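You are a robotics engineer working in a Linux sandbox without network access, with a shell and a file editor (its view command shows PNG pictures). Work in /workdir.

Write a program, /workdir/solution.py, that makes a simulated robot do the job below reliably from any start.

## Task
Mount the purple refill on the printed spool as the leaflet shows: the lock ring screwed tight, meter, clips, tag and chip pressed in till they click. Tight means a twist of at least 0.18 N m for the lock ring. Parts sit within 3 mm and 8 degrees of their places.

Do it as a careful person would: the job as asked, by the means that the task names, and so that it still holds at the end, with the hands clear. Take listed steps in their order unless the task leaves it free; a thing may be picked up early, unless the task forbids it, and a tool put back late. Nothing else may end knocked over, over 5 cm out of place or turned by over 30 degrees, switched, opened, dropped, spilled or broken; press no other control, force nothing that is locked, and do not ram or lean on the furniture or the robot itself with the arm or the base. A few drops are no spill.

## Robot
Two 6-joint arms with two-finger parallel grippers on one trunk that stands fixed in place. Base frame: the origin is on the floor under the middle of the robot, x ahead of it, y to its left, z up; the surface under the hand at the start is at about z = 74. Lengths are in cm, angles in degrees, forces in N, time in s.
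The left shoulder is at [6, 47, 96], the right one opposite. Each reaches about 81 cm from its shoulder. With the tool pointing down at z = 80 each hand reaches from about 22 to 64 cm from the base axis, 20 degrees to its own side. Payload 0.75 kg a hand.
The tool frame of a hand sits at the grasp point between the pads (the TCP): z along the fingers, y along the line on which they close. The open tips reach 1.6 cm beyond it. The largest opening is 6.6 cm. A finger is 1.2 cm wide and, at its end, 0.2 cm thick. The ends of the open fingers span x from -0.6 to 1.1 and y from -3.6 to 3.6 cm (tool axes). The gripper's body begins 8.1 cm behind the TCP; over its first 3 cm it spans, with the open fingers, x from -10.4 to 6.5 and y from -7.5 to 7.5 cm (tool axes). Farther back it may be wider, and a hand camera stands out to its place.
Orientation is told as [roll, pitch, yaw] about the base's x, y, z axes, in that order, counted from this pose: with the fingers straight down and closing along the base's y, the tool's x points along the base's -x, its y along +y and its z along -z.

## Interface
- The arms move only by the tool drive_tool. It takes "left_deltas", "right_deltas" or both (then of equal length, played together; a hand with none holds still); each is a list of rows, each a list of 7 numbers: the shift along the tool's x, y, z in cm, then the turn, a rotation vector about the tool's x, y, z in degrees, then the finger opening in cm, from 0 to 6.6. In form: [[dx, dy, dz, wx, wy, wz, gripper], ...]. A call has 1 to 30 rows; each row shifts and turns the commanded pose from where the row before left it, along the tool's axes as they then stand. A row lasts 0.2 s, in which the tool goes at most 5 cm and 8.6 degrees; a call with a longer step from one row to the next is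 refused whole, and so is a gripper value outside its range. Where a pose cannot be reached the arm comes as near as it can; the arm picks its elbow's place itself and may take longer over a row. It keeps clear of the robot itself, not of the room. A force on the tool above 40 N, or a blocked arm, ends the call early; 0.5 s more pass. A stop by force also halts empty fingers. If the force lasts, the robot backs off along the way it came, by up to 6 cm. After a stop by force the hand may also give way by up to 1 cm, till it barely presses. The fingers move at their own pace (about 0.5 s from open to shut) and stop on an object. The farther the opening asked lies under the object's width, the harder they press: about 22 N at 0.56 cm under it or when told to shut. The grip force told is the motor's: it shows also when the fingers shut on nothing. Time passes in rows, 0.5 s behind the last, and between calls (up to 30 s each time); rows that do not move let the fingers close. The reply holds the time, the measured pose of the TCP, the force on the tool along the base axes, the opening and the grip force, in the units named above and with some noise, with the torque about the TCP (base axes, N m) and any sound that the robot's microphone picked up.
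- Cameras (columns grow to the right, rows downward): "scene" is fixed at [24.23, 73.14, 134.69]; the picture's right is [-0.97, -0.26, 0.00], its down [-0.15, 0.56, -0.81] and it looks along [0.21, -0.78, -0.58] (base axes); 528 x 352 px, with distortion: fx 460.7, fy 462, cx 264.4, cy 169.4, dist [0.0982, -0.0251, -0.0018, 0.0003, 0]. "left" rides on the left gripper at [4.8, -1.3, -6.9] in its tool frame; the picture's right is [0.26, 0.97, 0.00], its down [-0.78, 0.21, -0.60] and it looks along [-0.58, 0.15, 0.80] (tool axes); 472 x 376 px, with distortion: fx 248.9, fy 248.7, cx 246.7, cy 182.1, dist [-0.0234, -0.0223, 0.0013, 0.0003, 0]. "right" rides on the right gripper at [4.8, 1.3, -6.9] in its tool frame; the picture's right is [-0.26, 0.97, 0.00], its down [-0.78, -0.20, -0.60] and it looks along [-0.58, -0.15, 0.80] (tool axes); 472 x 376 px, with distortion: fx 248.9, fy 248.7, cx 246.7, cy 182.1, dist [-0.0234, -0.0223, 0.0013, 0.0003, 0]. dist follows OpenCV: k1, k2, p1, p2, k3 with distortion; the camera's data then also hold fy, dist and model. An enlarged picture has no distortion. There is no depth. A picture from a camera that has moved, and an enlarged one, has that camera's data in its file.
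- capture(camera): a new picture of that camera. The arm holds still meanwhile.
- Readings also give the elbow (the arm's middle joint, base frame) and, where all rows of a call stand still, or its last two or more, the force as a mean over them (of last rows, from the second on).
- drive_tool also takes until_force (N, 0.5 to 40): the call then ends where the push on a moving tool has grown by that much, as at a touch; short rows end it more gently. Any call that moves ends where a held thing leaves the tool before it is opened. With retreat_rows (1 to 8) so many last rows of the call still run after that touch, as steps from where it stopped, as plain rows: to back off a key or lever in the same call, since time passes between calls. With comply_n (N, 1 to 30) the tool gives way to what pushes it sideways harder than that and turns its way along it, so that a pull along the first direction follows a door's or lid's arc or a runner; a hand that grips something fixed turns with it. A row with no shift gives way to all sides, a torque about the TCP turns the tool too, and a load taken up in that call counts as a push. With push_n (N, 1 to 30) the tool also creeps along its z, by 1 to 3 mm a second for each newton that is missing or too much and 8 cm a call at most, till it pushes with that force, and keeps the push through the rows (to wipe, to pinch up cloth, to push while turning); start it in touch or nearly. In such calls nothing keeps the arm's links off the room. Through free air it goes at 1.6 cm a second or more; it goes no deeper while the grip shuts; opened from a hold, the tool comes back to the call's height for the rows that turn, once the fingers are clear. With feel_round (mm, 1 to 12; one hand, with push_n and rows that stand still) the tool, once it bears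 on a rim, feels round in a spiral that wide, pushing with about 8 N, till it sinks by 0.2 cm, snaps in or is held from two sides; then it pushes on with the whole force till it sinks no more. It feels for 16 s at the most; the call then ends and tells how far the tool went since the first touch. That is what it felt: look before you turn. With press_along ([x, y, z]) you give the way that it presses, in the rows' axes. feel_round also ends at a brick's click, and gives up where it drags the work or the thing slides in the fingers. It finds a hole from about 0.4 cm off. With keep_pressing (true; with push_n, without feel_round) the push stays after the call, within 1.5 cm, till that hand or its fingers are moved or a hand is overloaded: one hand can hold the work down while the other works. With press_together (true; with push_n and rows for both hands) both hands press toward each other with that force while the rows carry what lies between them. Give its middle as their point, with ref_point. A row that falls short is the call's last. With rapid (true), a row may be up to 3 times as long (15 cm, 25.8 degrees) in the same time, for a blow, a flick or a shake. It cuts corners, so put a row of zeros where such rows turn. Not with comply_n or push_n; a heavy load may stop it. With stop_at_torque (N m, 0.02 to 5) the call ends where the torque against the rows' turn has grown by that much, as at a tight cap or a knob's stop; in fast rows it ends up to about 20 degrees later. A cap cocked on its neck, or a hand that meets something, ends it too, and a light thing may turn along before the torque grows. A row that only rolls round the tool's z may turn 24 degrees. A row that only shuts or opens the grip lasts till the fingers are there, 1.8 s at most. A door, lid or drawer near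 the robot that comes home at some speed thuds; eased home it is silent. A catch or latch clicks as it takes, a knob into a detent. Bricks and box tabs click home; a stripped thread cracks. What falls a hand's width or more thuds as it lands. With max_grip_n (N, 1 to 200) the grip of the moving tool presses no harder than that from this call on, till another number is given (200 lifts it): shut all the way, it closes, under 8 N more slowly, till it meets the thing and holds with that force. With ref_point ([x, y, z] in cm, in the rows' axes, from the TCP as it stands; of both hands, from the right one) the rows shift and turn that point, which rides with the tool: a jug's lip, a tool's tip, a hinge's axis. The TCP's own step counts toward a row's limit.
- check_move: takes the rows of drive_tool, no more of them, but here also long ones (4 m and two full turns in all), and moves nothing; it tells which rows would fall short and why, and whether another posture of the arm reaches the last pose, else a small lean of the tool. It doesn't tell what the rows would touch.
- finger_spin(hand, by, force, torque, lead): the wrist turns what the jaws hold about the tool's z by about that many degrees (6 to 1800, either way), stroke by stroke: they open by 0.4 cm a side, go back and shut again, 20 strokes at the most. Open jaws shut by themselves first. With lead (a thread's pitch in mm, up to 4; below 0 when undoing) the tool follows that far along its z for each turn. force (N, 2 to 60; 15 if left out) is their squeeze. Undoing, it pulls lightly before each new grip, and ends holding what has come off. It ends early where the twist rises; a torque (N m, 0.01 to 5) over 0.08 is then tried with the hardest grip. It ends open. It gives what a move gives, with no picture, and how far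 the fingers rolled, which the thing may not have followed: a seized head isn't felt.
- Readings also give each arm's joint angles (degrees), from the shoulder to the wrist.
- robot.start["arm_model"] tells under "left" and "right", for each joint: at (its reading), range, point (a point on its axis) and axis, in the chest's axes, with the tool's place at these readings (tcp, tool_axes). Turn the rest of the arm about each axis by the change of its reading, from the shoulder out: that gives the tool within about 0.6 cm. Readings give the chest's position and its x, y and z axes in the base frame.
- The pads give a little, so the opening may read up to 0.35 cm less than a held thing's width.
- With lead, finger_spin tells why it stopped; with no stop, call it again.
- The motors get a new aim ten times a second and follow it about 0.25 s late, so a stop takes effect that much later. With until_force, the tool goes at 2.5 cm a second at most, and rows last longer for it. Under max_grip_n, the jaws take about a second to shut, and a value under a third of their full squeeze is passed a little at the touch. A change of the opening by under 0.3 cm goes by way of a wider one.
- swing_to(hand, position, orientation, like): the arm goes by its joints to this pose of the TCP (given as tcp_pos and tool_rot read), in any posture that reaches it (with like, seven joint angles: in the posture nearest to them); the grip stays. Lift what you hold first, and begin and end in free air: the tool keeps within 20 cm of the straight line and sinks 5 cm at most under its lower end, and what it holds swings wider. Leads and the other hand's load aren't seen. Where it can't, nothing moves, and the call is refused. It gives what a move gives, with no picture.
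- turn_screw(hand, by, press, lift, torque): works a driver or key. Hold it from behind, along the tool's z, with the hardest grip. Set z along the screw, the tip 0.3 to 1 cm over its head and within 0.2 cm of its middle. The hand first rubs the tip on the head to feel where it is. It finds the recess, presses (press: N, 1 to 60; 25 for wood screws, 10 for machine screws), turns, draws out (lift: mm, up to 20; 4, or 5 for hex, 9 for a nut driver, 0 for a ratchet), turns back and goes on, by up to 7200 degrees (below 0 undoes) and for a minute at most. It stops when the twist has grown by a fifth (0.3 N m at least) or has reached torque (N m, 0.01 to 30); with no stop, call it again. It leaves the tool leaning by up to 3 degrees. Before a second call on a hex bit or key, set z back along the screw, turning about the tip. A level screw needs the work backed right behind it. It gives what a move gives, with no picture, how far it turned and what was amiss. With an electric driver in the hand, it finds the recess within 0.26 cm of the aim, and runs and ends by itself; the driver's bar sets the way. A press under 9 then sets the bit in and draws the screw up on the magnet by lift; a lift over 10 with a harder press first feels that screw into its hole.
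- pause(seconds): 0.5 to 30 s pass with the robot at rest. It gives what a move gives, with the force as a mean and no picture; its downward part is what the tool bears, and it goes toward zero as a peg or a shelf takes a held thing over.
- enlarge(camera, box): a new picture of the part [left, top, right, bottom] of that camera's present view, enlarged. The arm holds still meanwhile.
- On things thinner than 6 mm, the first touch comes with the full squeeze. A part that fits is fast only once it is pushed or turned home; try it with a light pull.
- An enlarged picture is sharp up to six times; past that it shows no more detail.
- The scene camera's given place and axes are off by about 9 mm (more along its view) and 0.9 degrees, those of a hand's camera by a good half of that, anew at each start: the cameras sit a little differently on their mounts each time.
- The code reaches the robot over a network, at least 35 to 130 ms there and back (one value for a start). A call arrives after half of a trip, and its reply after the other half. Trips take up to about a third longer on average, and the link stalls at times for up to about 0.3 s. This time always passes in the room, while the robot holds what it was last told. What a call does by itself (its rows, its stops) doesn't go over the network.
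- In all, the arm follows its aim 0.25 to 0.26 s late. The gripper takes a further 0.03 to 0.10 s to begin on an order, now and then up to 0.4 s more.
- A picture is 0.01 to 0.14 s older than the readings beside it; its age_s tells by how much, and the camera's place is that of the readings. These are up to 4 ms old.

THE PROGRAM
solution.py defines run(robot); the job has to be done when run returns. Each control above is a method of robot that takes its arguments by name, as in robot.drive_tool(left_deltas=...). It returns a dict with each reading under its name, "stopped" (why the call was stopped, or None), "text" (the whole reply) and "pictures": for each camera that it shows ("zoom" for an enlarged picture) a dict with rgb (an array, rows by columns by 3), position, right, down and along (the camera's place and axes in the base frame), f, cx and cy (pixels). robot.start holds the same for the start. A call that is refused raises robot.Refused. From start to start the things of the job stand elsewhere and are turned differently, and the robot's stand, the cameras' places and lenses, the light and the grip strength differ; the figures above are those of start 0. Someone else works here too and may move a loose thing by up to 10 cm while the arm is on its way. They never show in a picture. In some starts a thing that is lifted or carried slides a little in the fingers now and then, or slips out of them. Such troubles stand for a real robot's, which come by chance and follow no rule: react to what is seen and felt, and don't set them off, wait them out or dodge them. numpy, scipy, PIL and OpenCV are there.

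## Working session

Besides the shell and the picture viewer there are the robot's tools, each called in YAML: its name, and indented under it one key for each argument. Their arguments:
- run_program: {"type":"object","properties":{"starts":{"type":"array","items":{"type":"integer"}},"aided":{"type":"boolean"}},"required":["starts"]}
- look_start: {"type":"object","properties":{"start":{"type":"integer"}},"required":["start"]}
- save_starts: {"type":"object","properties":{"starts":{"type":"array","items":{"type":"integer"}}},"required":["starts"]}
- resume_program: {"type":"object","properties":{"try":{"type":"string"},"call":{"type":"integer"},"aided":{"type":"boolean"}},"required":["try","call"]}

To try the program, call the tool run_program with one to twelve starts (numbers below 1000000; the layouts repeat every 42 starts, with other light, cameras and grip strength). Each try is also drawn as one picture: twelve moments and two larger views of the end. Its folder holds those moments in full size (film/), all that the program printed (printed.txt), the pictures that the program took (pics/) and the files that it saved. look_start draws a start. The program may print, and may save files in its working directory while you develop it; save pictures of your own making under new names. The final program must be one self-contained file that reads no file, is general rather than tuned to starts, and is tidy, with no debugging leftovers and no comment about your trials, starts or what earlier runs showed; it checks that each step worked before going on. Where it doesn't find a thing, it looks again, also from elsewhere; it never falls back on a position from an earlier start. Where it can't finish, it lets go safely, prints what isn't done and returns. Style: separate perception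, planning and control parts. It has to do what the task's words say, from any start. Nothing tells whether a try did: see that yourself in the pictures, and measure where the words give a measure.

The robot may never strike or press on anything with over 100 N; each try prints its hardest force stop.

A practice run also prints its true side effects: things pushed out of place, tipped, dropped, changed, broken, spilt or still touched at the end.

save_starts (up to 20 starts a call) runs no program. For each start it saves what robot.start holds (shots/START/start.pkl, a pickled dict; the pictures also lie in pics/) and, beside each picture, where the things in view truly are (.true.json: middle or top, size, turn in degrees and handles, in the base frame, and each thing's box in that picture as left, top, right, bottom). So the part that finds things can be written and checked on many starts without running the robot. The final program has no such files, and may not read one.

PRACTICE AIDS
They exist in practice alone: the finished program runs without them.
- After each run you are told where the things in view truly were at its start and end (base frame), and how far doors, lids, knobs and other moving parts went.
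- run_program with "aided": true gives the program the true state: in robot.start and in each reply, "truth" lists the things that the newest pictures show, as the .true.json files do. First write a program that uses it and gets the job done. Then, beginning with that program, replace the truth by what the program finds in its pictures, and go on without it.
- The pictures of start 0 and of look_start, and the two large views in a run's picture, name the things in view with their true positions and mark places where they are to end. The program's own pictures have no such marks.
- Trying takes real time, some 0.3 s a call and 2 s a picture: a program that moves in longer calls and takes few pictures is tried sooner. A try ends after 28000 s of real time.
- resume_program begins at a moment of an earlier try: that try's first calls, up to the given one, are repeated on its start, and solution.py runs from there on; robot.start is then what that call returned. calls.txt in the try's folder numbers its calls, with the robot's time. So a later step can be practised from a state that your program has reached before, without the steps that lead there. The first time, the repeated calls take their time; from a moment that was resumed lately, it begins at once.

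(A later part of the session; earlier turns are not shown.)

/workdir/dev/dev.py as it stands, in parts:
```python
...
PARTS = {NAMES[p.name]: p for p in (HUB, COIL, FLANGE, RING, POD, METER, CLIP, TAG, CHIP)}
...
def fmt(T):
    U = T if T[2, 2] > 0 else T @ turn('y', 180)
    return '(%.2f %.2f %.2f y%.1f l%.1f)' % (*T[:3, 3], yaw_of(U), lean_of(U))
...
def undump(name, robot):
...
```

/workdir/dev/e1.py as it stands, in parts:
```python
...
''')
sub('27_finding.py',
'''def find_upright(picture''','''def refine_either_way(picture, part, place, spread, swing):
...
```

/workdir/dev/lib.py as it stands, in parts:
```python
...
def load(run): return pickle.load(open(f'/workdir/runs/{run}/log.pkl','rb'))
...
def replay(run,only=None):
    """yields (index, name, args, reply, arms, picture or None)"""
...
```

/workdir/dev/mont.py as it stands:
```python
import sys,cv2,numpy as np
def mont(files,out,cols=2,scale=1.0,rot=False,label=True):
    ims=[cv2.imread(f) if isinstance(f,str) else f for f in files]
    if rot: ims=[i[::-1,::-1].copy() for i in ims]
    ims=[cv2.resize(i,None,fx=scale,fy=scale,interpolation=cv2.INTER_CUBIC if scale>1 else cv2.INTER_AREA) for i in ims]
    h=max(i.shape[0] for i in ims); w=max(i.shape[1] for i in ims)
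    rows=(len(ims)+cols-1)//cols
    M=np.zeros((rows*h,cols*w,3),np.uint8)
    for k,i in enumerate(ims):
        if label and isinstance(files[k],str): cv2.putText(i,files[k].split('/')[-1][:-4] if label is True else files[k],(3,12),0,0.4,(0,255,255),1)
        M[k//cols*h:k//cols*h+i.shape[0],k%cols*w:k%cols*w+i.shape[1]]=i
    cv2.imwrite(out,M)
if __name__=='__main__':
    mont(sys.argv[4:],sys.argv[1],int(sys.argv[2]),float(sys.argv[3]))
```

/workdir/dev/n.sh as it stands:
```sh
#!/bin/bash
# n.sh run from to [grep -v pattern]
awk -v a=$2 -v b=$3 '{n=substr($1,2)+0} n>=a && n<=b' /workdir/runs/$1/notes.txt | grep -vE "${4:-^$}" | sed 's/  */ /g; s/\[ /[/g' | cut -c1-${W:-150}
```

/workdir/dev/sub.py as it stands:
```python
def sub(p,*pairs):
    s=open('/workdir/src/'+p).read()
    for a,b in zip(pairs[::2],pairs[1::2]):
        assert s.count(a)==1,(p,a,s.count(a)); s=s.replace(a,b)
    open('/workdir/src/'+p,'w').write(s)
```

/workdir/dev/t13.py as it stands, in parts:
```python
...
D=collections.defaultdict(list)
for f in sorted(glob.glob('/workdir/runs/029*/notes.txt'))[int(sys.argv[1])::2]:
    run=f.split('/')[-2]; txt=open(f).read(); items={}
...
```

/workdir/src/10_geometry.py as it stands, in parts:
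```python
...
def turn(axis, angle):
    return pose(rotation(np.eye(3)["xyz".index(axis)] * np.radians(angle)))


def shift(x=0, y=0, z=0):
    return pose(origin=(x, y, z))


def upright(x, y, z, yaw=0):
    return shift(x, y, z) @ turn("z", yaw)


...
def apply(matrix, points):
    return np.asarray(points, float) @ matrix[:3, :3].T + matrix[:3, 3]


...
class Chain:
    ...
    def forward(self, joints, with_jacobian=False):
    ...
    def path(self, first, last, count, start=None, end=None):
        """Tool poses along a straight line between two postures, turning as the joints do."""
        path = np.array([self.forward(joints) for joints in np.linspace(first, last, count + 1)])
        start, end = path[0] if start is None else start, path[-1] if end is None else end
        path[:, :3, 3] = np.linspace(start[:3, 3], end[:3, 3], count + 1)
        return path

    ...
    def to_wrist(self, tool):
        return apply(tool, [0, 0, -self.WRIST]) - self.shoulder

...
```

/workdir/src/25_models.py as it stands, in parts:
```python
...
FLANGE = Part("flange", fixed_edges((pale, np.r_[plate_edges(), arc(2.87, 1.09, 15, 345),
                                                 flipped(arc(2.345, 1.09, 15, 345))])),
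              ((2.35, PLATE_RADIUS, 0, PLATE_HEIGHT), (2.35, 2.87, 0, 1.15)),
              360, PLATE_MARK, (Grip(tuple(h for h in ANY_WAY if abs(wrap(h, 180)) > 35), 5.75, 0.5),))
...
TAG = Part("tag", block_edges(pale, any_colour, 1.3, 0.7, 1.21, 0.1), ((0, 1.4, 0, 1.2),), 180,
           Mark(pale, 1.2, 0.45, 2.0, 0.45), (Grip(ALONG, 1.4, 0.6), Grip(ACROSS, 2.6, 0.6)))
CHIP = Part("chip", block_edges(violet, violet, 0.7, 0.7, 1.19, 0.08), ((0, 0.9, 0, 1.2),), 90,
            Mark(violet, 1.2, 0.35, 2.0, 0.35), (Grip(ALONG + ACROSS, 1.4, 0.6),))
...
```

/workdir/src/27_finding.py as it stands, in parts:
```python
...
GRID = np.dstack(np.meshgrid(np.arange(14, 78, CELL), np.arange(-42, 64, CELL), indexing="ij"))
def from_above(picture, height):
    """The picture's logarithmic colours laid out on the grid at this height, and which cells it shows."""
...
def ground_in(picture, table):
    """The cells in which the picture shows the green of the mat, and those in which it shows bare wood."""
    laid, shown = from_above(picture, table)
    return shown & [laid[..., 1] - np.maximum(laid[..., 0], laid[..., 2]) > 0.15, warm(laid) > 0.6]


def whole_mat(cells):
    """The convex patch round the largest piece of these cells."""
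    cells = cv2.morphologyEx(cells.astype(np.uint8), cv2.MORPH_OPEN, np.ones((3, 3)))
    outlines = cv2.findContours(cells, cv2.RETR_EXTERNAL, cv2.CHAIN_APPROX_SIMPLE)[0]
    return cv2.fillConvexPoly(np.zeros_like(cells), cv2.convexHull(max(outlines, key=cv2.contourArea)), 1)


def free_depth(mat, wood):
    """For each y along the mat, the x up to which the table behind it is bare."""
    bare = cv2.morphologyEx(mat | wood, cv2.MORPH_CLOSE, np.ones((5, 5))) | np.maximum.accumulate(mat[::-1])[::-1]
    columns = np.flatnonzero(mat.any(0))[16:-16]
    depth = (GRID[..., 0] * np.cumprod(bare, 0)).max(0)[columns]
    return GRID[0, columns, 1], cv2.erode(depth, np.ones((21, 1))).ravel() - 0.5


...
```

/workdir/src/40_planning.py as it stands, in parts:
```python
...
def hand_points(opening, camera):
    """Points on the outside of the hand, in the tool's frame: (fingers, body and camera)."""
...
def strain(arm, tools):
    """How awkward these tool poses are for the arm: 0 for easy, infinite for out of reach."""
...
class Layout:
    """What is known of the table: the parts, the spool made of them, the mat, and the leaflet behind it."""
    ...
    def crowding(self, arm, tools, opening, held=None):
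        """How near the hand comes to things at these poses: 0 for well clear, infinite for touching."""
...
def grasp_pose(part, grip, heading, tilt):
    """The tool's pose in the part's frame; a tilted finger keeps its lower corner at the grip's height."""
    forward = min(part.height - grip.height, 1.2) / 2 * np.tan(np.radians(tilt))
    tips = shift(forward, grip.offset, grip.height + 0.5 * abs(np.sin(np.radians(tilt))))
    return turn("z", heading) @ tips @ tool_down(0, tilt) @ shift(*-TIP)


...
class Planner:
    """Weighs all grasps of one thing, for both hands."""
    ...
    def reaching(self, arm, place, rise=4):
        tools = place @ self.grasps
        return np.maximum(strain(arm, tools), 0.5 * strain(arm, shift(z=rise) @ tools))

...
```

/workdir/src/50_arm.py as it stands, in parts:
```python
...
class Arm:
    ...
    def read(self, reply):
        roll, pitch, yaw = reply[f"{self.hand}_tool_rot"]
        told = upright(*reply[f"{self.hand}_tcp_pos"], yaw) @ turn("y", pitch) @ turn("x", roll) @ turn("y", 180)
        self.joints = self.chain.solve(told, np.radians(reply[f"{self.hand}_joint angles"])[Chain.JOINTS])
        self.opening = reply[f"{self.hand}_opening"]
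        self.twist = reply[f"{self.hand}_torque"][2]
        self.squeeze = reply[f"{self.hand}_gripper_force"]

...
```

```bash
cd /workdir && W=170 dev/n.sh 030_start26 165 232
```

```text
#165 follow hub s0.44 c0.23 (47.10 16.99 73.98 y90.0 l0.1) [-0.02 -0.06 -0.01 -0.03 -0.06 -0. ] T[-0.50 -0.51 -0.02 y-0 tilt0]
#167 descend [0.03 -0.04 0.01]
#168 lower 6.20 -> 6.36 [0.08 -0.06 -0.12 -0.12 0.37] F[0.3 0.3 -1.7]
#171 lower 3.80 -> 3.78 [-0.05 -0. 0.1 0.05 -0.07] F[0.2 0.3 -1.5]
#171 slide_on True
#175 locate hub s0.96 c0.42 (47.05 17.09 74.00 y90.1 l0.3) T[-0.54 -0.43 -0.00 y0 tilt0]
#176 check_seat coil s0.83 c0.74 (47.08 17.08 74.30 y-14.9 l0.5) [0.02 -0.01 -0.05 0.05 0.31 0. ] T[-0.40 -0.54 -0.10 y0 tilt0]
#176 PRINT Done: the coil.
#176 STEP the flange t=202
#176 survey 
#179 take flange right final=False w=5.75 from (50.85 -5.72 76.24 y43.4 l18.0) to (41.90 -0.17 76.24 y60.0 l18.0) t=205
#181 locate flange s0.99 c0.99 (51.15 -5.69 73.95 y163.7 l0.3) T[-0.65 -0.39 -0.05 y-0 tilt0]
#184 locate flange s0.95 c0.83 (51.24 -5.72 73.97 y163.5 l0.2) T[-0.56 -0.42 -0.03 y-1 tilt0]
#186 descend [0.01 -0.02 -0.03]
#187 grab opening 5.67/5.75
#188 check_hold flange s0.97 c0.72 (51.21 -5.85 73.99 y163.4 l0.0) [-0.08 -0.08 0.02 -0.05 -0.13 -0.11] T[-0.59 -0.35 -0.01 y0 tilt0] open 5.67
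#190 check_hold flange s0.97 c0.72 (50.96 -6.05 75.23 y163.6 l0.8) [-0. -0. 0. 0.06 -0.05 -0.02] T[-0.54 -0.44 0.13 y-0 tilt1] open 5.67
#190 put_down (42.00 0.00 74.00 y180.0 l0.0)
#194 check_hold flange s0.97 c0.72 (42.45 -0.12 76.21 y179.8 l0.7) [0. 0. 0. 0.02 0.01 0.01] T[-0.55 -0.33 0.11 y-0 tilt1] open 5.67
#196 descend [0.03 -0.01 0.09]
#199 locate flange s0.95 c0.83 (42.02 -0.01 74.05 y-179.9 l0.1) T[-0.58 -0.31 0.05 y0 tilt0]
#203 take flange left final=True w=5.75 from (42.00 0.00 76.25 y-44.9 l9.9) to (47.08 17.08 80.69 y-134.8 l9.9) t=236
#207 locate flange s0.99 c1.00 (41.92 -0.07 74.10 y180.0 l0.1) T[-0.68 -0.37 0.10 y-0 tilt0]
#210 locate flange s0.97 c0.86 (41.85 -0.13 74.01 y179.8 l0.1) T[-0.75 -0.43 0.01 y-0 tilt0]
#212 descend [-0.14 0.03 -0.13]
#213 grab opening 5.59/5.75
#214 check_hold flange s0.95 c0.74 (41.72 -0.23 74.05 y179.9 l0.2) [-0.02 0.01 0.04 0.08 0.03 0.03] T[-0.68 -0.43 0.05 y-0 tilt0] open 5.59
#216 check_hold flange s0.93 c0.74 (41.51 0.09 75.17 y179.9 l1.2) [-0. 0. 0. -0.02 0.02 0. ] T[-0.68 -0.52 0.17 y-0 tilt1] open 5.59
#220 !! drive_tool ['stopped in row 11 (left hand): the held thing left the tool; the commanded pose is now the measured one']
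#223 locate flange s0.29 c0.75 (47.67 15.34 78.54 y84.3 l0.1) T[-0.03 -0.96 0.94 y-10 tilt25]
#225 locate flange s0.37 c0.83 (47.30 16.29 78.69 y93.5 l0.1) T[-0.40 -0.01 1.09 y-1 tilt25]
#227 locate flange s0.29 c0.69 (47.00 15.11 78.60 y102.2 l0.1) T[-0.70 -1.19 1.00 y8 tilt25]
#227 PRINT Trouble with the flange: the flange is not on its seat.
#227 survey 
#231 identify lock ring s1.00 c1.00 (29.47 1.60 74.38 y15.5 l0.2) T[-0.64 -0.10 0.38 y-1 tilt0]
#232 identify meter s0.55 c1.00 (33.13 13.10 73.83 y-7.1 l0.1) T[-2.27 -21.70 -0.17 y73 tilt0]
```

```bash
cd /workdir/dev && cat > t15.py <<'E'
from lib import *
for st,part in (('030_start20/st_550',TAG),('030_start23/st_168',FLANGE),('030_start24/st_650',CHIP),('029_start20/st_'+sorted([int(f.split('_')[-1][:-4]) for f in glob.glob('/workdir/runs/029_start20/st_*')])[-3].__str__(),TAG)):
    J=undump(f'/workdir/runs/{st}.pkl',None); L=J.layout; th=[t for t in L.loose if t.part is part][0]
    print(st,fmt(th.place),'edge',np.interp(np.arange(-25,45,5),*L.far_edge), len(L.shunned))
    P=Planner(L,J.arms,th)
    for a in J.arms: print(a.hand,'reach',np.isfinite(P.reaching(a,th.place)).sum(),'pick',np.isfinite(P.picking[a]).sum(),P.picking[a].min())
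E
python t15.py; python mont.py /tmp/m.png 3 0.9 ../runs/030_start26/o/022[357]*; ls ../runs/030_start26/film
```

```text
030_start20/st_550 (61.81 14.17 74.01 y-20.6 l0.0) edge [66.25 66.25 66.25 66.25 66.25 66.25 66.25 66.25 66.25 66.25 67.5  77.25 77.25 77.25] 10
left reach 5 pick 0 inf
right reach 0 pick 0 inf
030_start23/st_168 (60.07 -3.74 73.93 y115.0 l0.0) edge [59.75 59.75 59.75 59.75 59.75 64.   72.5  72.5  72.5  72.25 72.   72.   77.25 77.25] 3
left reach 0 pick 0 inf
right reach 17 pick 0 inf
030_start24/st_650 (61.71 -2.96 74.02 y-6.9 l0.0) edge [73.5  73.5  73.5  73.5  75.75 74.25 73.   71.75 71.75 71.5  71.25 77.25 77.25 77.25] 10
left reach 0 pick 0 inf
right reach 0 pick 0 inf
029_start20/st_620 (61.97 14.10 74.00 y-20.5 l0.0) edge [66.25 66.25 66.25 66.25 66.5  66.5  66.5  66.25 66.25 66.25 67.5  77.25 77.25 77.25] 11
left reach 5 pick 1 5.371375324132119
right reach 0 pick 0 inf
00_0s.png
01_58s.png
02_109s.png
03_156s.png
04_245s.png
05_381s.png
06_597s.png
07_789s.png
08_976s.png
09_1142s.png
10_1407s.png
11_1669s.png
```

View /tmp/m.png

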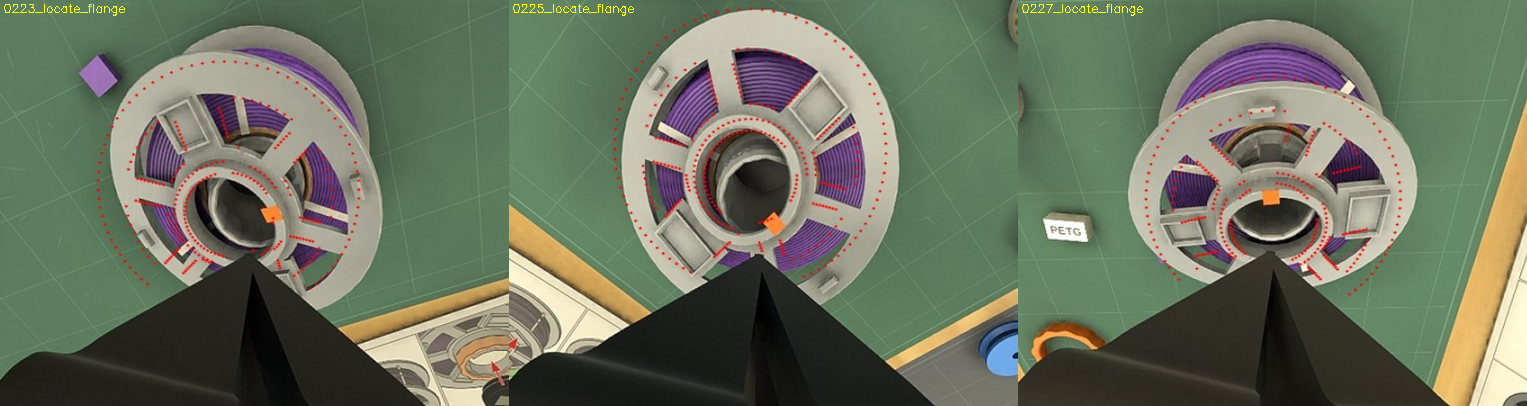

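```bash
cd /workdir/dev && cat p1.py; ls ../shots | tr '\n' ' '; cat > truths.py <<'E'
from lib import *
import json
def truths():
    out={}
    for d in sorted(glob.glob('/workdir/shots/*')):
        T={}
        for f in glob.glob(d+'/pics/*.true.json'):
            j=json.load(open(f)); j=j if isinstance(j,list) else j.get('things',j)
            for t in j: T[t['name'],tuple(np.round(t.get('centre',[0]),0))]=t
        out[int(os.path.basename(d).lstrip('start'))]=list(T.values())
    for d in sorted(glob.glob('/workdir/runs/0[23]*_start*')):
        s=int(d.split('start')[-1])
        if s not in out and os.path.exists(d+'/log.pkl'):
            st=load(os.path.basename(d))[0][2]
            if 'truth' in st: out[s]=st['truth']
    return out
if __name__=='__main__':
  for s,T in sorted(truths().items()):
    r=[(min(np.hypot(t['centre'][0]-6,abs(t['centre'][1])-47),999),t['name'].split()[-1],t['centre'][:2]) for t in T if t['name'] in PARTS]
    print(s,[t['centre'][:2] for t in T if t['name']=='blue pulley'],len(r),' '.join('%.0f %s%s'%x for x in sorted(r)[::-1][:3]),'maxx',max(x[2][0] for x in r))
E
python truths.py
```

```text
from lib import *
import json
def simulate(L,arms,say):
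    def tell(th,tr):
        tl=lambda T:'%.0f'%lean_of(T@turn('y',180))
        say.append('%s:%s%s%s'%(th.part.name[-4:],tr.arm.hand[0].upper(),tl(th.place@tr.grasp),'' if tr.final else '>(%d,%d)'%tuple(tr.goal[:2,3])))
        if choose_view(L,tr.arm,th,outward(tr.arm,th.middle)) is None: say.append('NOVIEW')
    def over(th,goals,rise,steep):
        for _ in range(3):
            tr=Planner(L,arms,th).plan(goals,rise,steep)
            if tr is None: raise Trouble(th.part.name+fmt(th.place))
            tell(th,tr)
            if tr.final: return tr
            th.place=tr.goal
        raise Trouble('loop')
    L.site=site=choose_site(L,arms); hub=L.hub; say.append('site %s d%.0f'%(site,min(np.hypot(*(site-a.chain.shoulder[:2])) for a in arms)))
    if np.hypot(*(hub.place[:2,3]-site))>.1:
        w=min(arms,key=lambda a:np.hypot(*(site-a.chain.shoulder[:2])))
        for th in L.in_the_way(site):
            tr=Planner(L,arms,th).relay({a:0 if a is w else 3 for a in arms})[0]
            if tr is None: raise Trouble('clear '+th.part.name)
            tell(th,tr); th.place=tr.goal
        hub.place=over(hub,[upright(*site,74,y) for y in range(0,360,30)],4,55).goal
    for seat in SEATS:
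        base=L.mounted(seat.base); goals=[base.place@p for p in seat.poses()]
        th=min((t for t in L.loose if t.part is seat.part),key=lambda t:gap(t.place,goals[0]))
        tr=over(th,[shift(z=seat.end)@g for g in goals],seat.entry-seat.end+3,26)
        th.place=shift(z=-seat.end)@tr.goal; L.loose.remove(th); L.spool.append(th)
        if seat.part is RING: L.move(hub,hub.place@turn('z',np.random.uniform(0,360)))
if __name__=='__main__':
  for n in map(int,sys.argv[1:]):
    S=pickle.load(open(f'/workdir/shots/{n}/start.pkl','rb')); arms=[Arm(Fake(S),h) for h in HANDS]; np.random.seed(n)
    L=truth_layout(json.load(open(f'/workdir/shots/{n}/pics/000_scene.true.json'))['things']); say=[]; t0=time.time()
    L.loose=[t for t in L.loose if t.place is not None]
    try: simulate(L,arms,say)
    except (Trouble,ValueError) as e: say.append('FAIL '+str(e))
    print(n,' '.join(say),'%.0fs'%(time.time()-t0))
0 1 10 11 12 13 14 15 16 17 18 19 2 3 4 5 6 7 8 9 0 [[47.0, 38.0]] 10 74 pod[63.0, -0.3] 70 chip[62.6, -6.4] 62 hub[52.0, 6.0] maxx 63.0
1 [[42.0, 38.0]] 10 60 hub[48.0, 3.9] 52 clip[36.5, 5.0] 52 flange[45.9, -14.3] maxx 51.9
2 [[37.0, 33.0]] 10 65 chip[55.1, -4.9] 56 hub[39.0, 1.2] 51 flange[47.2, -16.8] maxx 55.1
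3 [[47.0, 43.0]] 10 65 hub[57.6, 7.6] 62 flange[55.8, -10.6] 60 clip[45.8, 2.2] maxx 59.0
4 [[47.0, 48.0]] 10 69 flange[57.6, -0.8] 59 meter[63.5, 33.2] 56 clip[40.7, 3.3] maxx 63.5
5 [[42.0, 38.0]] 10 60 hub[50.8, 7.5] 53 flange[47.7, -14.3] 52 ring[32.9, -2.3] maxx 52.6
6 [[42.0, 43.0]] 10 58 flange[49.5, -8.9] 57 hub[51.4, 11.8] 53 clip[39.8, 5.7] maxx 51.4
7 [[52.0, 33.0]] 10 68 hub[55.3, 0.1] 60 flange[58.9, -19.2] 58 coil[56.9, 19.0] maxx 58.9
8 [[47.0, 33.0]] 10 61 hub[48.7, -3.1] 59 coil[57.2, 17.1] 59 flange[57.9, -19.8] maxx 57.9
9 [[42.0, 53.0]] 10 62 flange[47.0, -0.6] 52 pod[32.2, -1.6] 51 hub[49.2, 19.6] maxx 49.2
10 [[42.0, 43.0]] 10 61 flange[51.6, -6.2] 54 hub[47.5, 12.7] 53 chip[33.4, 2.0] maxx 51.6
11 [[42.0, 48.0]] 10 59 flange[45.4, -2.5] 55 hub[51.4, 16.4] 53 tag[32.2, 1.5] maxx 51.4
12 [[42.0, 33.0]] 10 62 hub[51.7, 5.7] 56 ring[38.5, 1.1] 53 clip[53.6, -22.6] maxx 53.6
13 [[42.0, 53.0]] 10 59 flange[46.8, 4.1] 52 hub[52.1, 22.8] 51 tag[30.3, 1.8] maxx 53.7
14 [[42.0, 33.0]] 10 63 hub[48.3, 0.2] 54 coil[50.9, 17.3] 51 clip[37.8, 7.2] maxx 50.9
15 [[42.0, 48.0]] 10 60 flange[45.4, -1.3] 53 chip[32.9, 1.6] 52 hub[48.4, 17.5] maxx 48.4
16 [[42.0, 43.0]] 10 59 flange[48.7, -6.3] 55 hub[47.5, 11.2] 51 chip[36.8, -6.8] maxx 52.6
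17 [] 10 67 flange[54.4, 0.1] 55 hub[51.6, 17.1] 54 ring[36.2, -2.6] maxx 54.4
18 [[47.0, 33.0]] 10 65 hub[53.6, 2.1] 56 flange[54.3, -18.1] 55 ring[36.6, -1.1] maxx 54.3
19 [[42.0, 43.0]] 10 64 clip[57.0, 8.6] 58 flange[48.0, -7.5] 53 hub[44.7, 10.4] maxx 57.0
20 [[47.0, 38.0]] 10 69 clip[59.7, -4.1] 65 tag[62.0, 13.6] 59 clip[45.6, -2.6] maxx 62.0
21 [[42.0, 33.0]] 10 63 hub[48.6, 0.5] 51 coil[50.3, 21.5] 50 ring[31.0, -3.2] maxx 50.3
22 [[42.0, 48.0]] 10 61 flange[48.1, -2.6] 53 hub[49.4, 16.0] 52 chip[33.2, -2.2] maxx 52.2
23 [[47.0, 48.0]] 10 69 flange[59.5, -4.0] 61 hub[57.5, 15.1] 52 ring[36.2, 4.8] maxx 59.5
24 [[47.0, 38.0]] 10 72 chip[62.2, -2.5] 61 hub[52.2, 6.5] 58 clip[49.0, -7.9] maxx 62.2
25 [[52.0, 48.0]] 10 63 flange[52.8, -4.2] 61 hub[57.7, 14.2] 56 coil[61.0, 34.5] maxx 61.0
26 [[42.0, 43.0]] 10 62 flange[51.8, -5.3] 57 hub[52.7, 13.7] 51 ring[30.1, 1.7] maxx 52.7
```

```bash
cd /workdir/dev && cat > t16.py <<'E'
from lib import *
J=undump('/workdir/runs/030_start24/st_650.pkl',None); a=J.arms[1]; L=Layout(); L.far_edge=([0],[90])
print(a.chain.shoulder)
for part in (CHIP,):
  for d in (66,68,70,72,73,74,75,76,77):
    out=''
    for off in (0,7,15,22,30,37,45):
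        X=upright(*(a.chain.shoulder[:2]+apply(turn('z',40),[d,0,0])[:2]),74,40+off); g=part.grips[0]
        tilts=np.array([26,33,40,47,54,58,62,66,70]); tools=np.array([X@grasp_pose(part,g,0,t) for t in tilts])
        c=np.maximum(strain(a,tools),.5*strain(a,shift(z=4)@tools)); c2=L.crowding(a,tools,2.7)
        ok=np.isfinite(c+c2); out+=' | %d: %s'%(off,','.join(map(str,tilts[ok])))
    print(d,out)
print(c2)
E
python t16.py; cat > t17.py <<'E'
from lib import *
run=sys.argv[1]; st=int(sys.argv[2]); J=undump(f'/workdir/runs/{run}/st_{st}.pkl',None)
g=False; ims=[]; L=load(run)
idx={i for i,e in enumerate(L) if e[0]=='enlarge' and e[1]['box'][2]-e[1]['box'][0]>471 and st<i<st+40}
for i,n,k,r,arms,p in replay(run,idx):
    g=g|ground_in(p,74); laid,shown=from_above(p,74); ims.append(((np.exp(laid)-10)*shown[...,None])[::-1,::-1,::-1])
mat=whole_mat(g[0]); im=np.dstack([mat*120,g[0]*255,g[1]*255]).astype(np.uint8)[::-1,::-1]
ims=(ims+[im*0]*6)[:7]+[im]; cv2.imwrite('/tmp/m.png',np.vstack([np.hstack(ims[:4]),np.hstack(ims[4:])]).clip(0,255).astype(np.uint8)); print(len(idx))
E
python t17.py 030_start23 56
```

```text
[  5.98 -47.    95.99]
66  | 0: 26,33,40 | 7: 26,33,40 | 15: 26,33,40,47 | 22: 26,33,40,47 | 30: 26,33,40,47 | 37: 33,40,47 | 45: 33,40,47
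68  | 0: 26,33,40 | 7: 33,40 | 15: 33,40,47 | 22: 33,40,47 | 30: 33,40,47 | 37: 40,47 | 45: 47
70  | 0: 33,40 | 7: 33,40,47 | 15: 40,47 | 22: 40,47 | 30: 40,47 | 37: 47 | 45: 
72  | 0: 40,47 | 7: 40,47 | 15: 47 | 22: 47 | 30:  | 37:  | 45: 
73  | 0: 47 | 7: 47 | 15: 47 | 22:  | 30:  | 37:  | 45: 
74  | 0:  | 7:  | 15:  | 22:  | 30:  | 37:  | 45: 
75  | 0:  | 7:  | 15:  | 22:  | 30:  | 37:  | 45: 
76  | 0:  | 7:  | 15:  | 22:  | 30:  | 37:  | 45: 
77  | 0:  | 7:  | 15:  | 22:  | 30:  | 37:  | 45: 
[0.   0.   0.11 1.91  inf  inf  inf  inf  inf]
8
```

View /tmp/m.png

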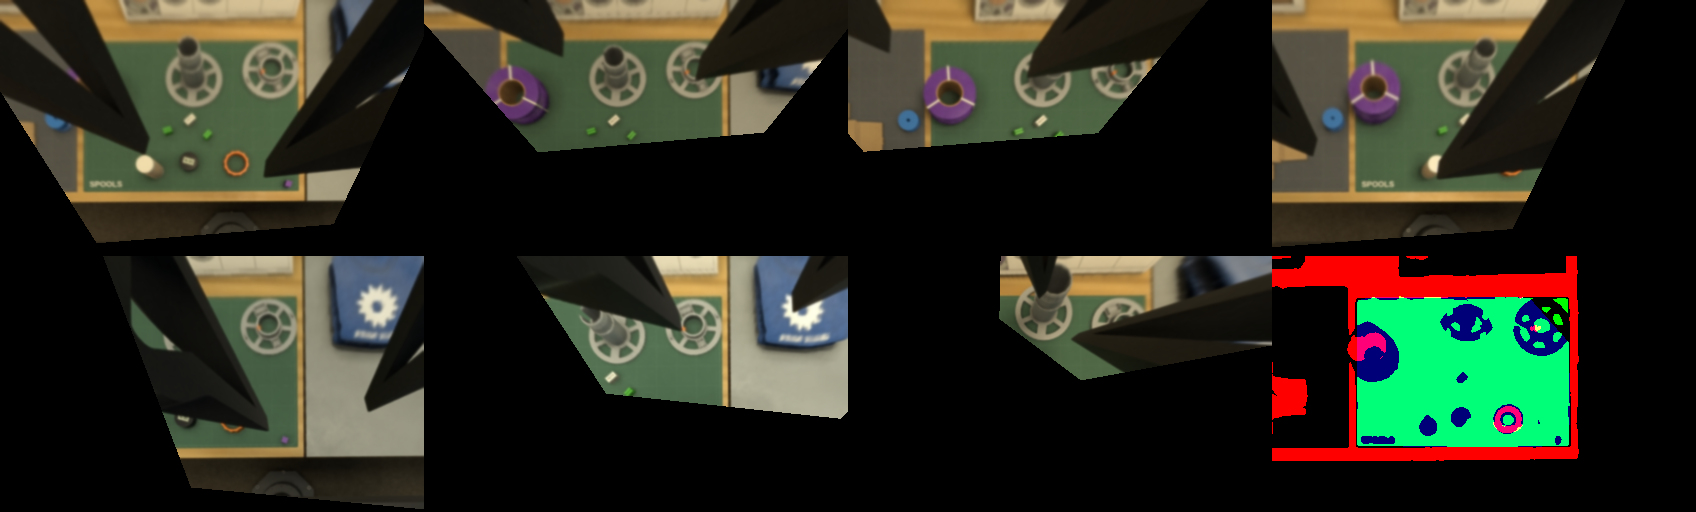

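```bash
cd /workdir/dev && python - <<'E'
from sub import sub
sub('27_finding.py','''"""The convex patch round the largest piece of these cells."""''','''"""The rectangle round the largest piece of these cells."""''',
'''    return cv2.fillConvexPoly(np.zeros_like(cells), cv2.convexHull(max(outlines, key=cv2.contourArea)), 1)''',
'''    corners = cv2.boxPoints(cv2.minAreaRect(max(outlines, key=cv2.contourArea)))
    return cv2.fillConvexPoly(np.zeros_like(cells), corners.round().astype(np.int32), 1)''')
E
cat > t18.py <<'E'
from lib import *
for d in sorted(glob.glob('/workdir/runs/030*'))+sorted(glob.glob('/workdir/runs/029*')):
    run=os.path.basename(d); st=sorted(int(f.split('_')[-1][:-4]) for f in glob.glob(d+'/st_*'))[1:3]; g=False; L=load(run)
    idx=[i for i,e in enumerate(L) if e[0]=='enlarge' and e[1]['box'][2]-e[1]['box'][0]>471 and st[0]<i<st[1]][:6]
    for i,n,k,r,arms,p in replay(run,set(idx)): g=g|ground_in(p,74)
    mat=whole_mat(g[0]); xs=GRID[mat>0]; print(run[4:],xs.min(0),xs.max(0),np.interp(np.arange(-30,50,8),*free_depth(mat,g[1])))
J=undump('/workdir/runs/030_start24/st_650.pkl',None); a=J.arms[1]
for t in (40,47,50,52,54):
    f,b=hand_points(2.7,a.mount); P=apply(grasp_pose(CHIP,CHIP.grips[0],0,t),b); print(t,P[:42,2].min(),P[-12:,2].min(),b[P[:,2].argmin()])
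E
python t18.py
```

```text
start12 [ 24.75 -25.5 ] [62.25 30.5 ] [63.5  63.5  64.25 65.5  66.75 68.   69.25 77.25 77.25 77.25]
start17 [ 24.5  -10.75] [62.  42.5] [77.25 77.25 77.25 77.25 65.75 65.25 65.   64.75 64.75 64.5 ]
start20 [ 29.75 -20.25] [67.   33.25] [66.5  66.5  66.5  66.5  66.5  66.25 66.25 67.5  77.25 77.25]
start21 [ 24.5  -26.25] [63.   27.75] [77.25 77.25 67.   66.25 65.5  65.   64.5  64.25 64.25 64.25]
start22 [ 25.25 -10.75] [63.5  42.75] [77.25 77.25 77.25 77.25 63.5  63.5  63.75 64.   64.   64.25]
start23 [ 30.25 -10.5 ] [67.5 42.5] [72.75 72.75 72.75 72.75 72.5  72.5  72.25 72.   72.   77.25]
start24 [ 29.5  -21.25] [67. 32.] [73.5  73.5  73.25 72.75 72.5  71.75 71.25 71.   77.25 77.25]
start25 [ 34. -11.] [72.  42.5] [77.25 77.25 77.25 77.25 77.25 75.5  74.75 74.25 73.75 73.5 ]
start26 [ 24.25 -16.  ] [62.25 39.75] [77.25 77.25 77.25 65.   64.75 64.25 63.75 63.25 62.75 63.  ]
start6 [ 24.   -15.75] [67.25 38.25] [66.75 66.75 66.75 66.75 66.5  66.5  66.5  66.25 66.25 66.25]
start11 [ 25.  -10.5] [62.75 42.75] [77.25 77.25 77.25 77.25 62.25 63.75 65.5  67.25 69.   70.  ]
start12 [ 24.75 -25.5 ] [62.5  30.25] [63.5  63.5  64.25 65.5  67.   68.   69.5  77.25 77.25 77.25]
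start14 [ 25. -26.] [62.75 27.5 ] [77.25 77.25 77.25 62.25 62.25 62.25 62.25 62.25 62.25 62.25]
start16 [ 25.  -15.5] [63.5 38. ] [77.25 77.25 77.25 65.   64.75 64.75 64.5  64.5  64.25 64.25]
start17 [ 24.5  -10.75] [62.25 42.75] [77.25 77.25 77.25 77.25 65.75 65.5  65.25 65.   65.   65.  ]
start18 [ 29.   -25.75] [67.   27.75] [66.5  66.5  69.   69.25 70.   70.25 71.   71.5  71.5  71.5 ]
start19 [ 24.75 -15.75] [62.5 37.5] [77.25 77.25 77.25 64.   63.   62.   62.   62.   62.   62.  ]
start2 [ 19.75 -25.75] [57.   27.25] [65.   65.   63.5  61.75 60.   58.25 56.5  68.75 68.75 68.75]
start20 [ 29.75 -20.5 ] [67.25 33.  ] [66.75 66.75 66.75 66.5  66.5  66.5  66.5  67.5  77.25 77.25]
start4 [ 29.75 -11.  ] [67.25 42.25] [77.25 77.25 77.25 77.25 68.   68.   69.   70.   70.75 71.25]
start6 [ 23.75 -15.75] [68.   38.25] [67.5  67.5  67.5  67.25 67.25 67.   67.   67.   66.75 66.75]
start8 [ 29.5 -25.5] [66.5 28. ] [66.   66.   67.5  67.75 68.25 68.5  69.   77.25 77.25 77.25]
40 4.302462962072157 2.165631127926024 [ 6.21  0.01 -5.07]
47 2.973532623215045 1.1171734274037557 [ 6.21  0.01 -5.07]
50 2.3919820438693598 0.6645561942230291 [ 6.21  0.01 -5.07]
52 2.001453939739897 0.3626364327774496 [ 6.21  0.01 -5.07]
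54 1.6092183798622934 0.061005862275476996 [ 6.21  0.01 -5.07]
```

```bash
cd /workdir/dev && python t17.py 030_start6 $(ls ../runs/030_start6/st_* | sed 's/.*st_//; s/.pkl//' | sort -n | sed -n 2p) && cp /tmp/m.png /tmp/m1.png && python t17.py 030_start12 $(ls ../runs/030_start12/st_* | sed 's/.*st_//; s/.pkl//' | sort -n | sed -n 2p) && python -c "
import cv2,numpy as np
cv2.imwrite('/tmp/m.png',np.vstack([cv2.imread('/tmp/m1.png'),cv2.imread('/tmp/m.png')]))"
```

```text
7
12
```

View /tmp/m.png

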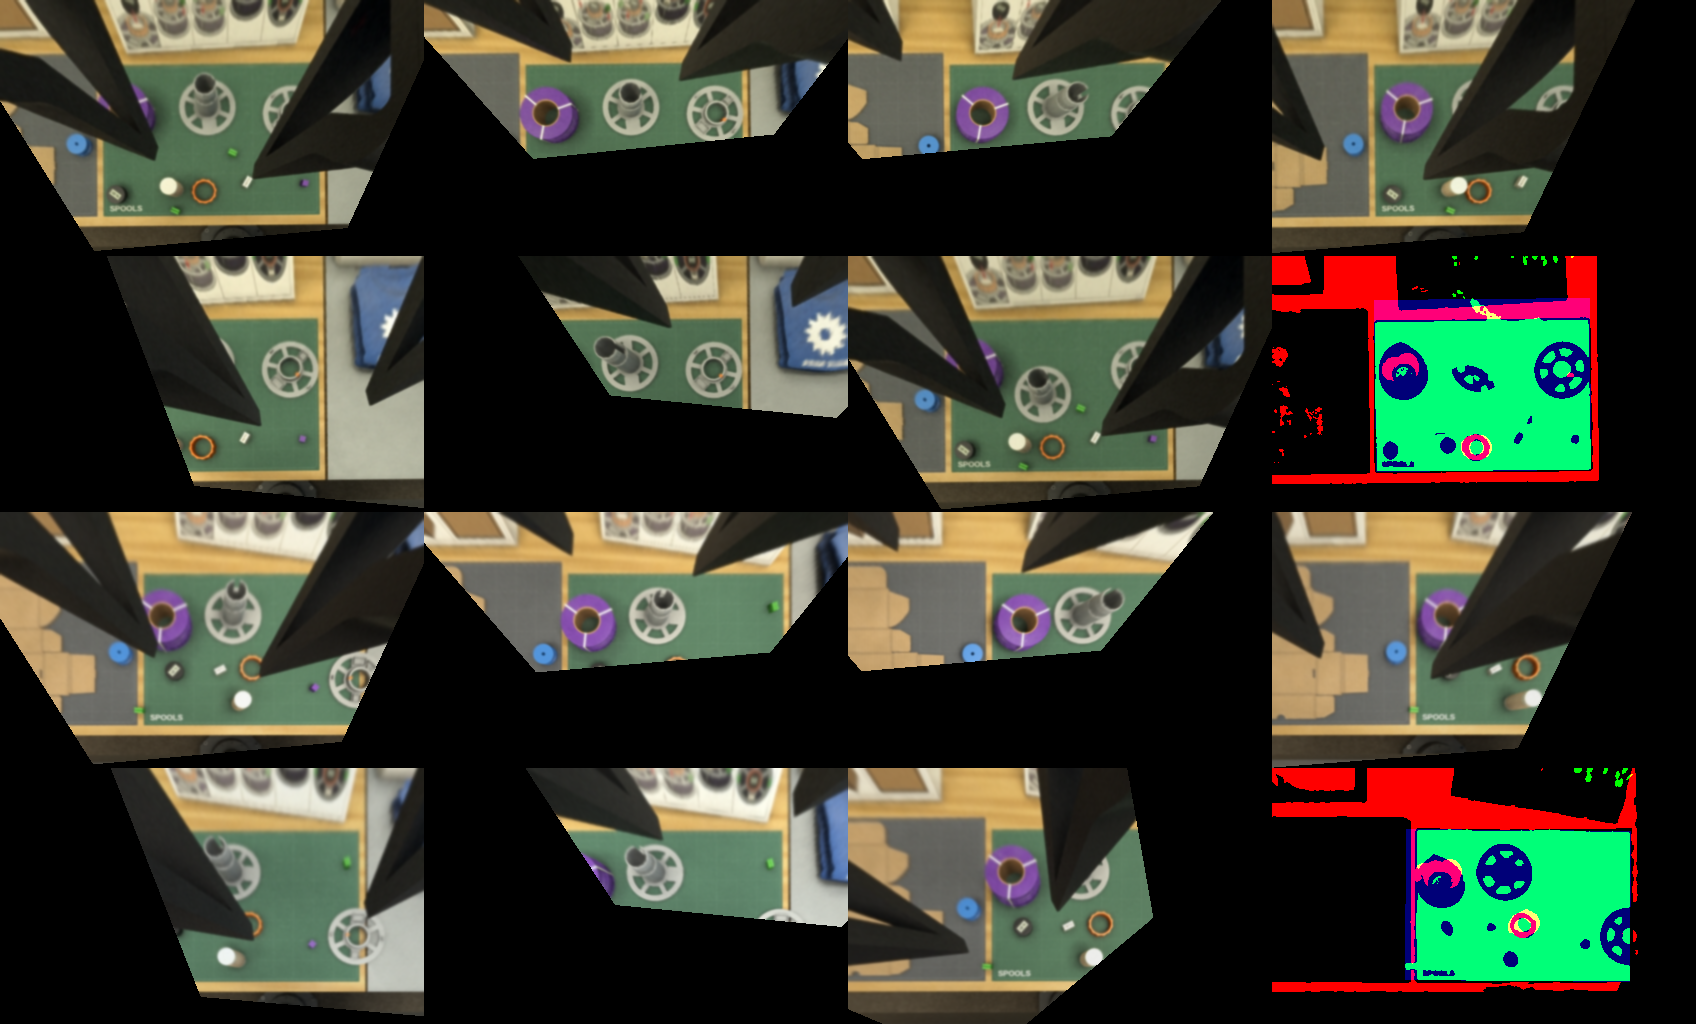

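```bash
cd /workdir/dev && python - <<'E'
import re
s=open('../src/27_finding.py').read()
a=s.index('def whole_mat'); b=s.index('def free_depth')
s=s[:a]+'''def whole_mat(cells):
    """The rectangle that spans the rows and columns rich in these cells."""
    rows, columns = (np.flatnonzero(count > count.max() / 3) for count in (cells.sum(1), cells.sum(0)))
    mat = np.zeros(cells.shape, np.uint8)
    mat[rows[0]:rows[-1] + 1, columns[0]:columns[-1] + 1] = 1
    return mat


'''+s[b:]
open('../src/27_finding.py','w').write(s)
E
python t18.py | head -22
```

```text
start12 [ 24.75 -25.5 ] [62.  27.5] [63.5  63.5  64.25 65.5  66.75 68.   69.25 77.25 77.25 77.25]
start17 [ 24.5  -10.75] [61.75 42.5 ] [77.25 77.25 77.25 77.25 65.75 65.25 65.   64.75 64.75 64.5 ]
start20 [ 30. -20.] [66.75 32.75] [66.25 66.25 66.25 66.25 66.25 66.25 66.25 67.5  77.25 77.25]
start21 [ 25. -26.] [62.5 27.5] [77.25 77.25 67.   66.25 65.5  65.   64.5  64.25 64.25 64.25]
start22 [ 25.5  -10.25] [62.25 42.5 ] [77.25 77.25 77.25 77.25 63.5  63.5  63.75 64.   64.   64.25]
start23 [ 30.25 -10.25] [67.  42.5] [72.75 72.75 72.75 72.75 72.5  72.5  72.25 72.   72.   77.25]
start24 [ 29.5 -21. ] [66.75 31.75] [73.5  73.5  73.25 72.75 72.5  71.75 71.25 71.   77.25 77.25]
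start25 [ 34.25 -10.5 ] [71.25 42.25] [77.25 77.25 77.25 77.25 77.25 75.5  74.75 74.25 73.75 73.75]
start26 [ 24.25 -16.  ] [61.75 37.25] [77.25 77.25 77.25 65.   64.75 64.25 63.75 63.25 62.75 62.75]
start6 [ 24.25 -15.5 ] [61.75 38.  ] [66.   66.   66.   65.75 65.25 64.75 64.25 63.75 63.75 63.75]
start11 [ 25.25 -10.25] [62.25 42.75] [77.25 77.25 77.25 77.25 61.75 63.75 65.5  67.25 69.   70.  ]
start12 [ 24.75 -25.5 ] [62.  27.5] [63.5  63.5  64.25 65.5  67.   68.   69.5  77.25 77.25 77.25]
start14 [ 25. -26.] [62.   27.25] [77.25 77.25 77.25 61.5  61.5  61.5  61.5  61.5  61.5  61.5 ]
start16 [ 25.  -15.5] [62.5  37.75] [77.25 77.25 77.25 65.   64.75 64.75 64.5  64.5  64.25 64.25]
start17 [ 24.5 -10.5] [62.  42.5] [77.25 77.25 77.25 77.25 65.75 65.5  65.25 65.   65.   65.  ]
start18 [ 29.25 -25.5 ] [66.5 27.5] [66.   66.   69.   69.25 70.   70.25 71.   71.25 71.25 71.25]
start19 [ 24.75 -15.75] [62.   37.25] [77.25 77.25 77.25 64.   63.   61.5  61.5  61.5  61.5  61.5 ]
start2 [ 19.75 -25.75] [57.   27.25] [65.   65.   63.5  61.75 60.   58.25 56.5  68.75 68.75 68.75]
start20 [ 30. -20.] [66.75 32.75] [66.25 66.25 66.25 66.25 66.25 66.25 66.25 67.5  68.25 68.25]
start4 [ 29.75 -10.75] [66.75 42.  ] [77.25 77.25 77.25 77.25 68.   68.   69.   70.   70.75 71.25]
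start6 [ 24.25 -15.5 ] [61.5 38. ] [65.75 65.75 65.75 65.5  65.   64.5  64.   63.5  63.5  63.5 ]
start8 [ 29.75 -25.25] [66.25 27.75] [65.75 65.75 67.5  67.75 68.25 68.5  69.   77.25 77.25 77.25]
```

```bash
cd /workdir/dev && cat > t19.py <<'E'
from lib import *
J=undump('/workdir/runs/030_start24/st_650.pkl',None); a=J.arms[1]; c=a.chain
print(np.degrees(c.limits)); 
for e in (60,40,30,25,20,15,10,5,0,-5,-10,-15):
    q=c.rest.copy(); q[2]=np.radians(e); print(e,np.linalg.norm(c.to_wrist(c.forward(q))).round(2),end=' | ')
E
python t19.py; grep -h "check_move" ../runs/0{29,30}*/notes.txt | cut -c1-260 | sort | uniq -c | sort -rn | head -8
```

```text
[[-175. -104.    2. -175. -105. -175.]
 [ 175.   70.  178.  175.  126.  175.]]
60 55.19 | 40 58.69 | 30 59.78 | 25 60.16 | 20 60.41 | 15 60.56 | 10 60.59 | 5 60.5 | 0 60.3 | -5 59.98 | -10 59.55 | -15 59.01 | 
```

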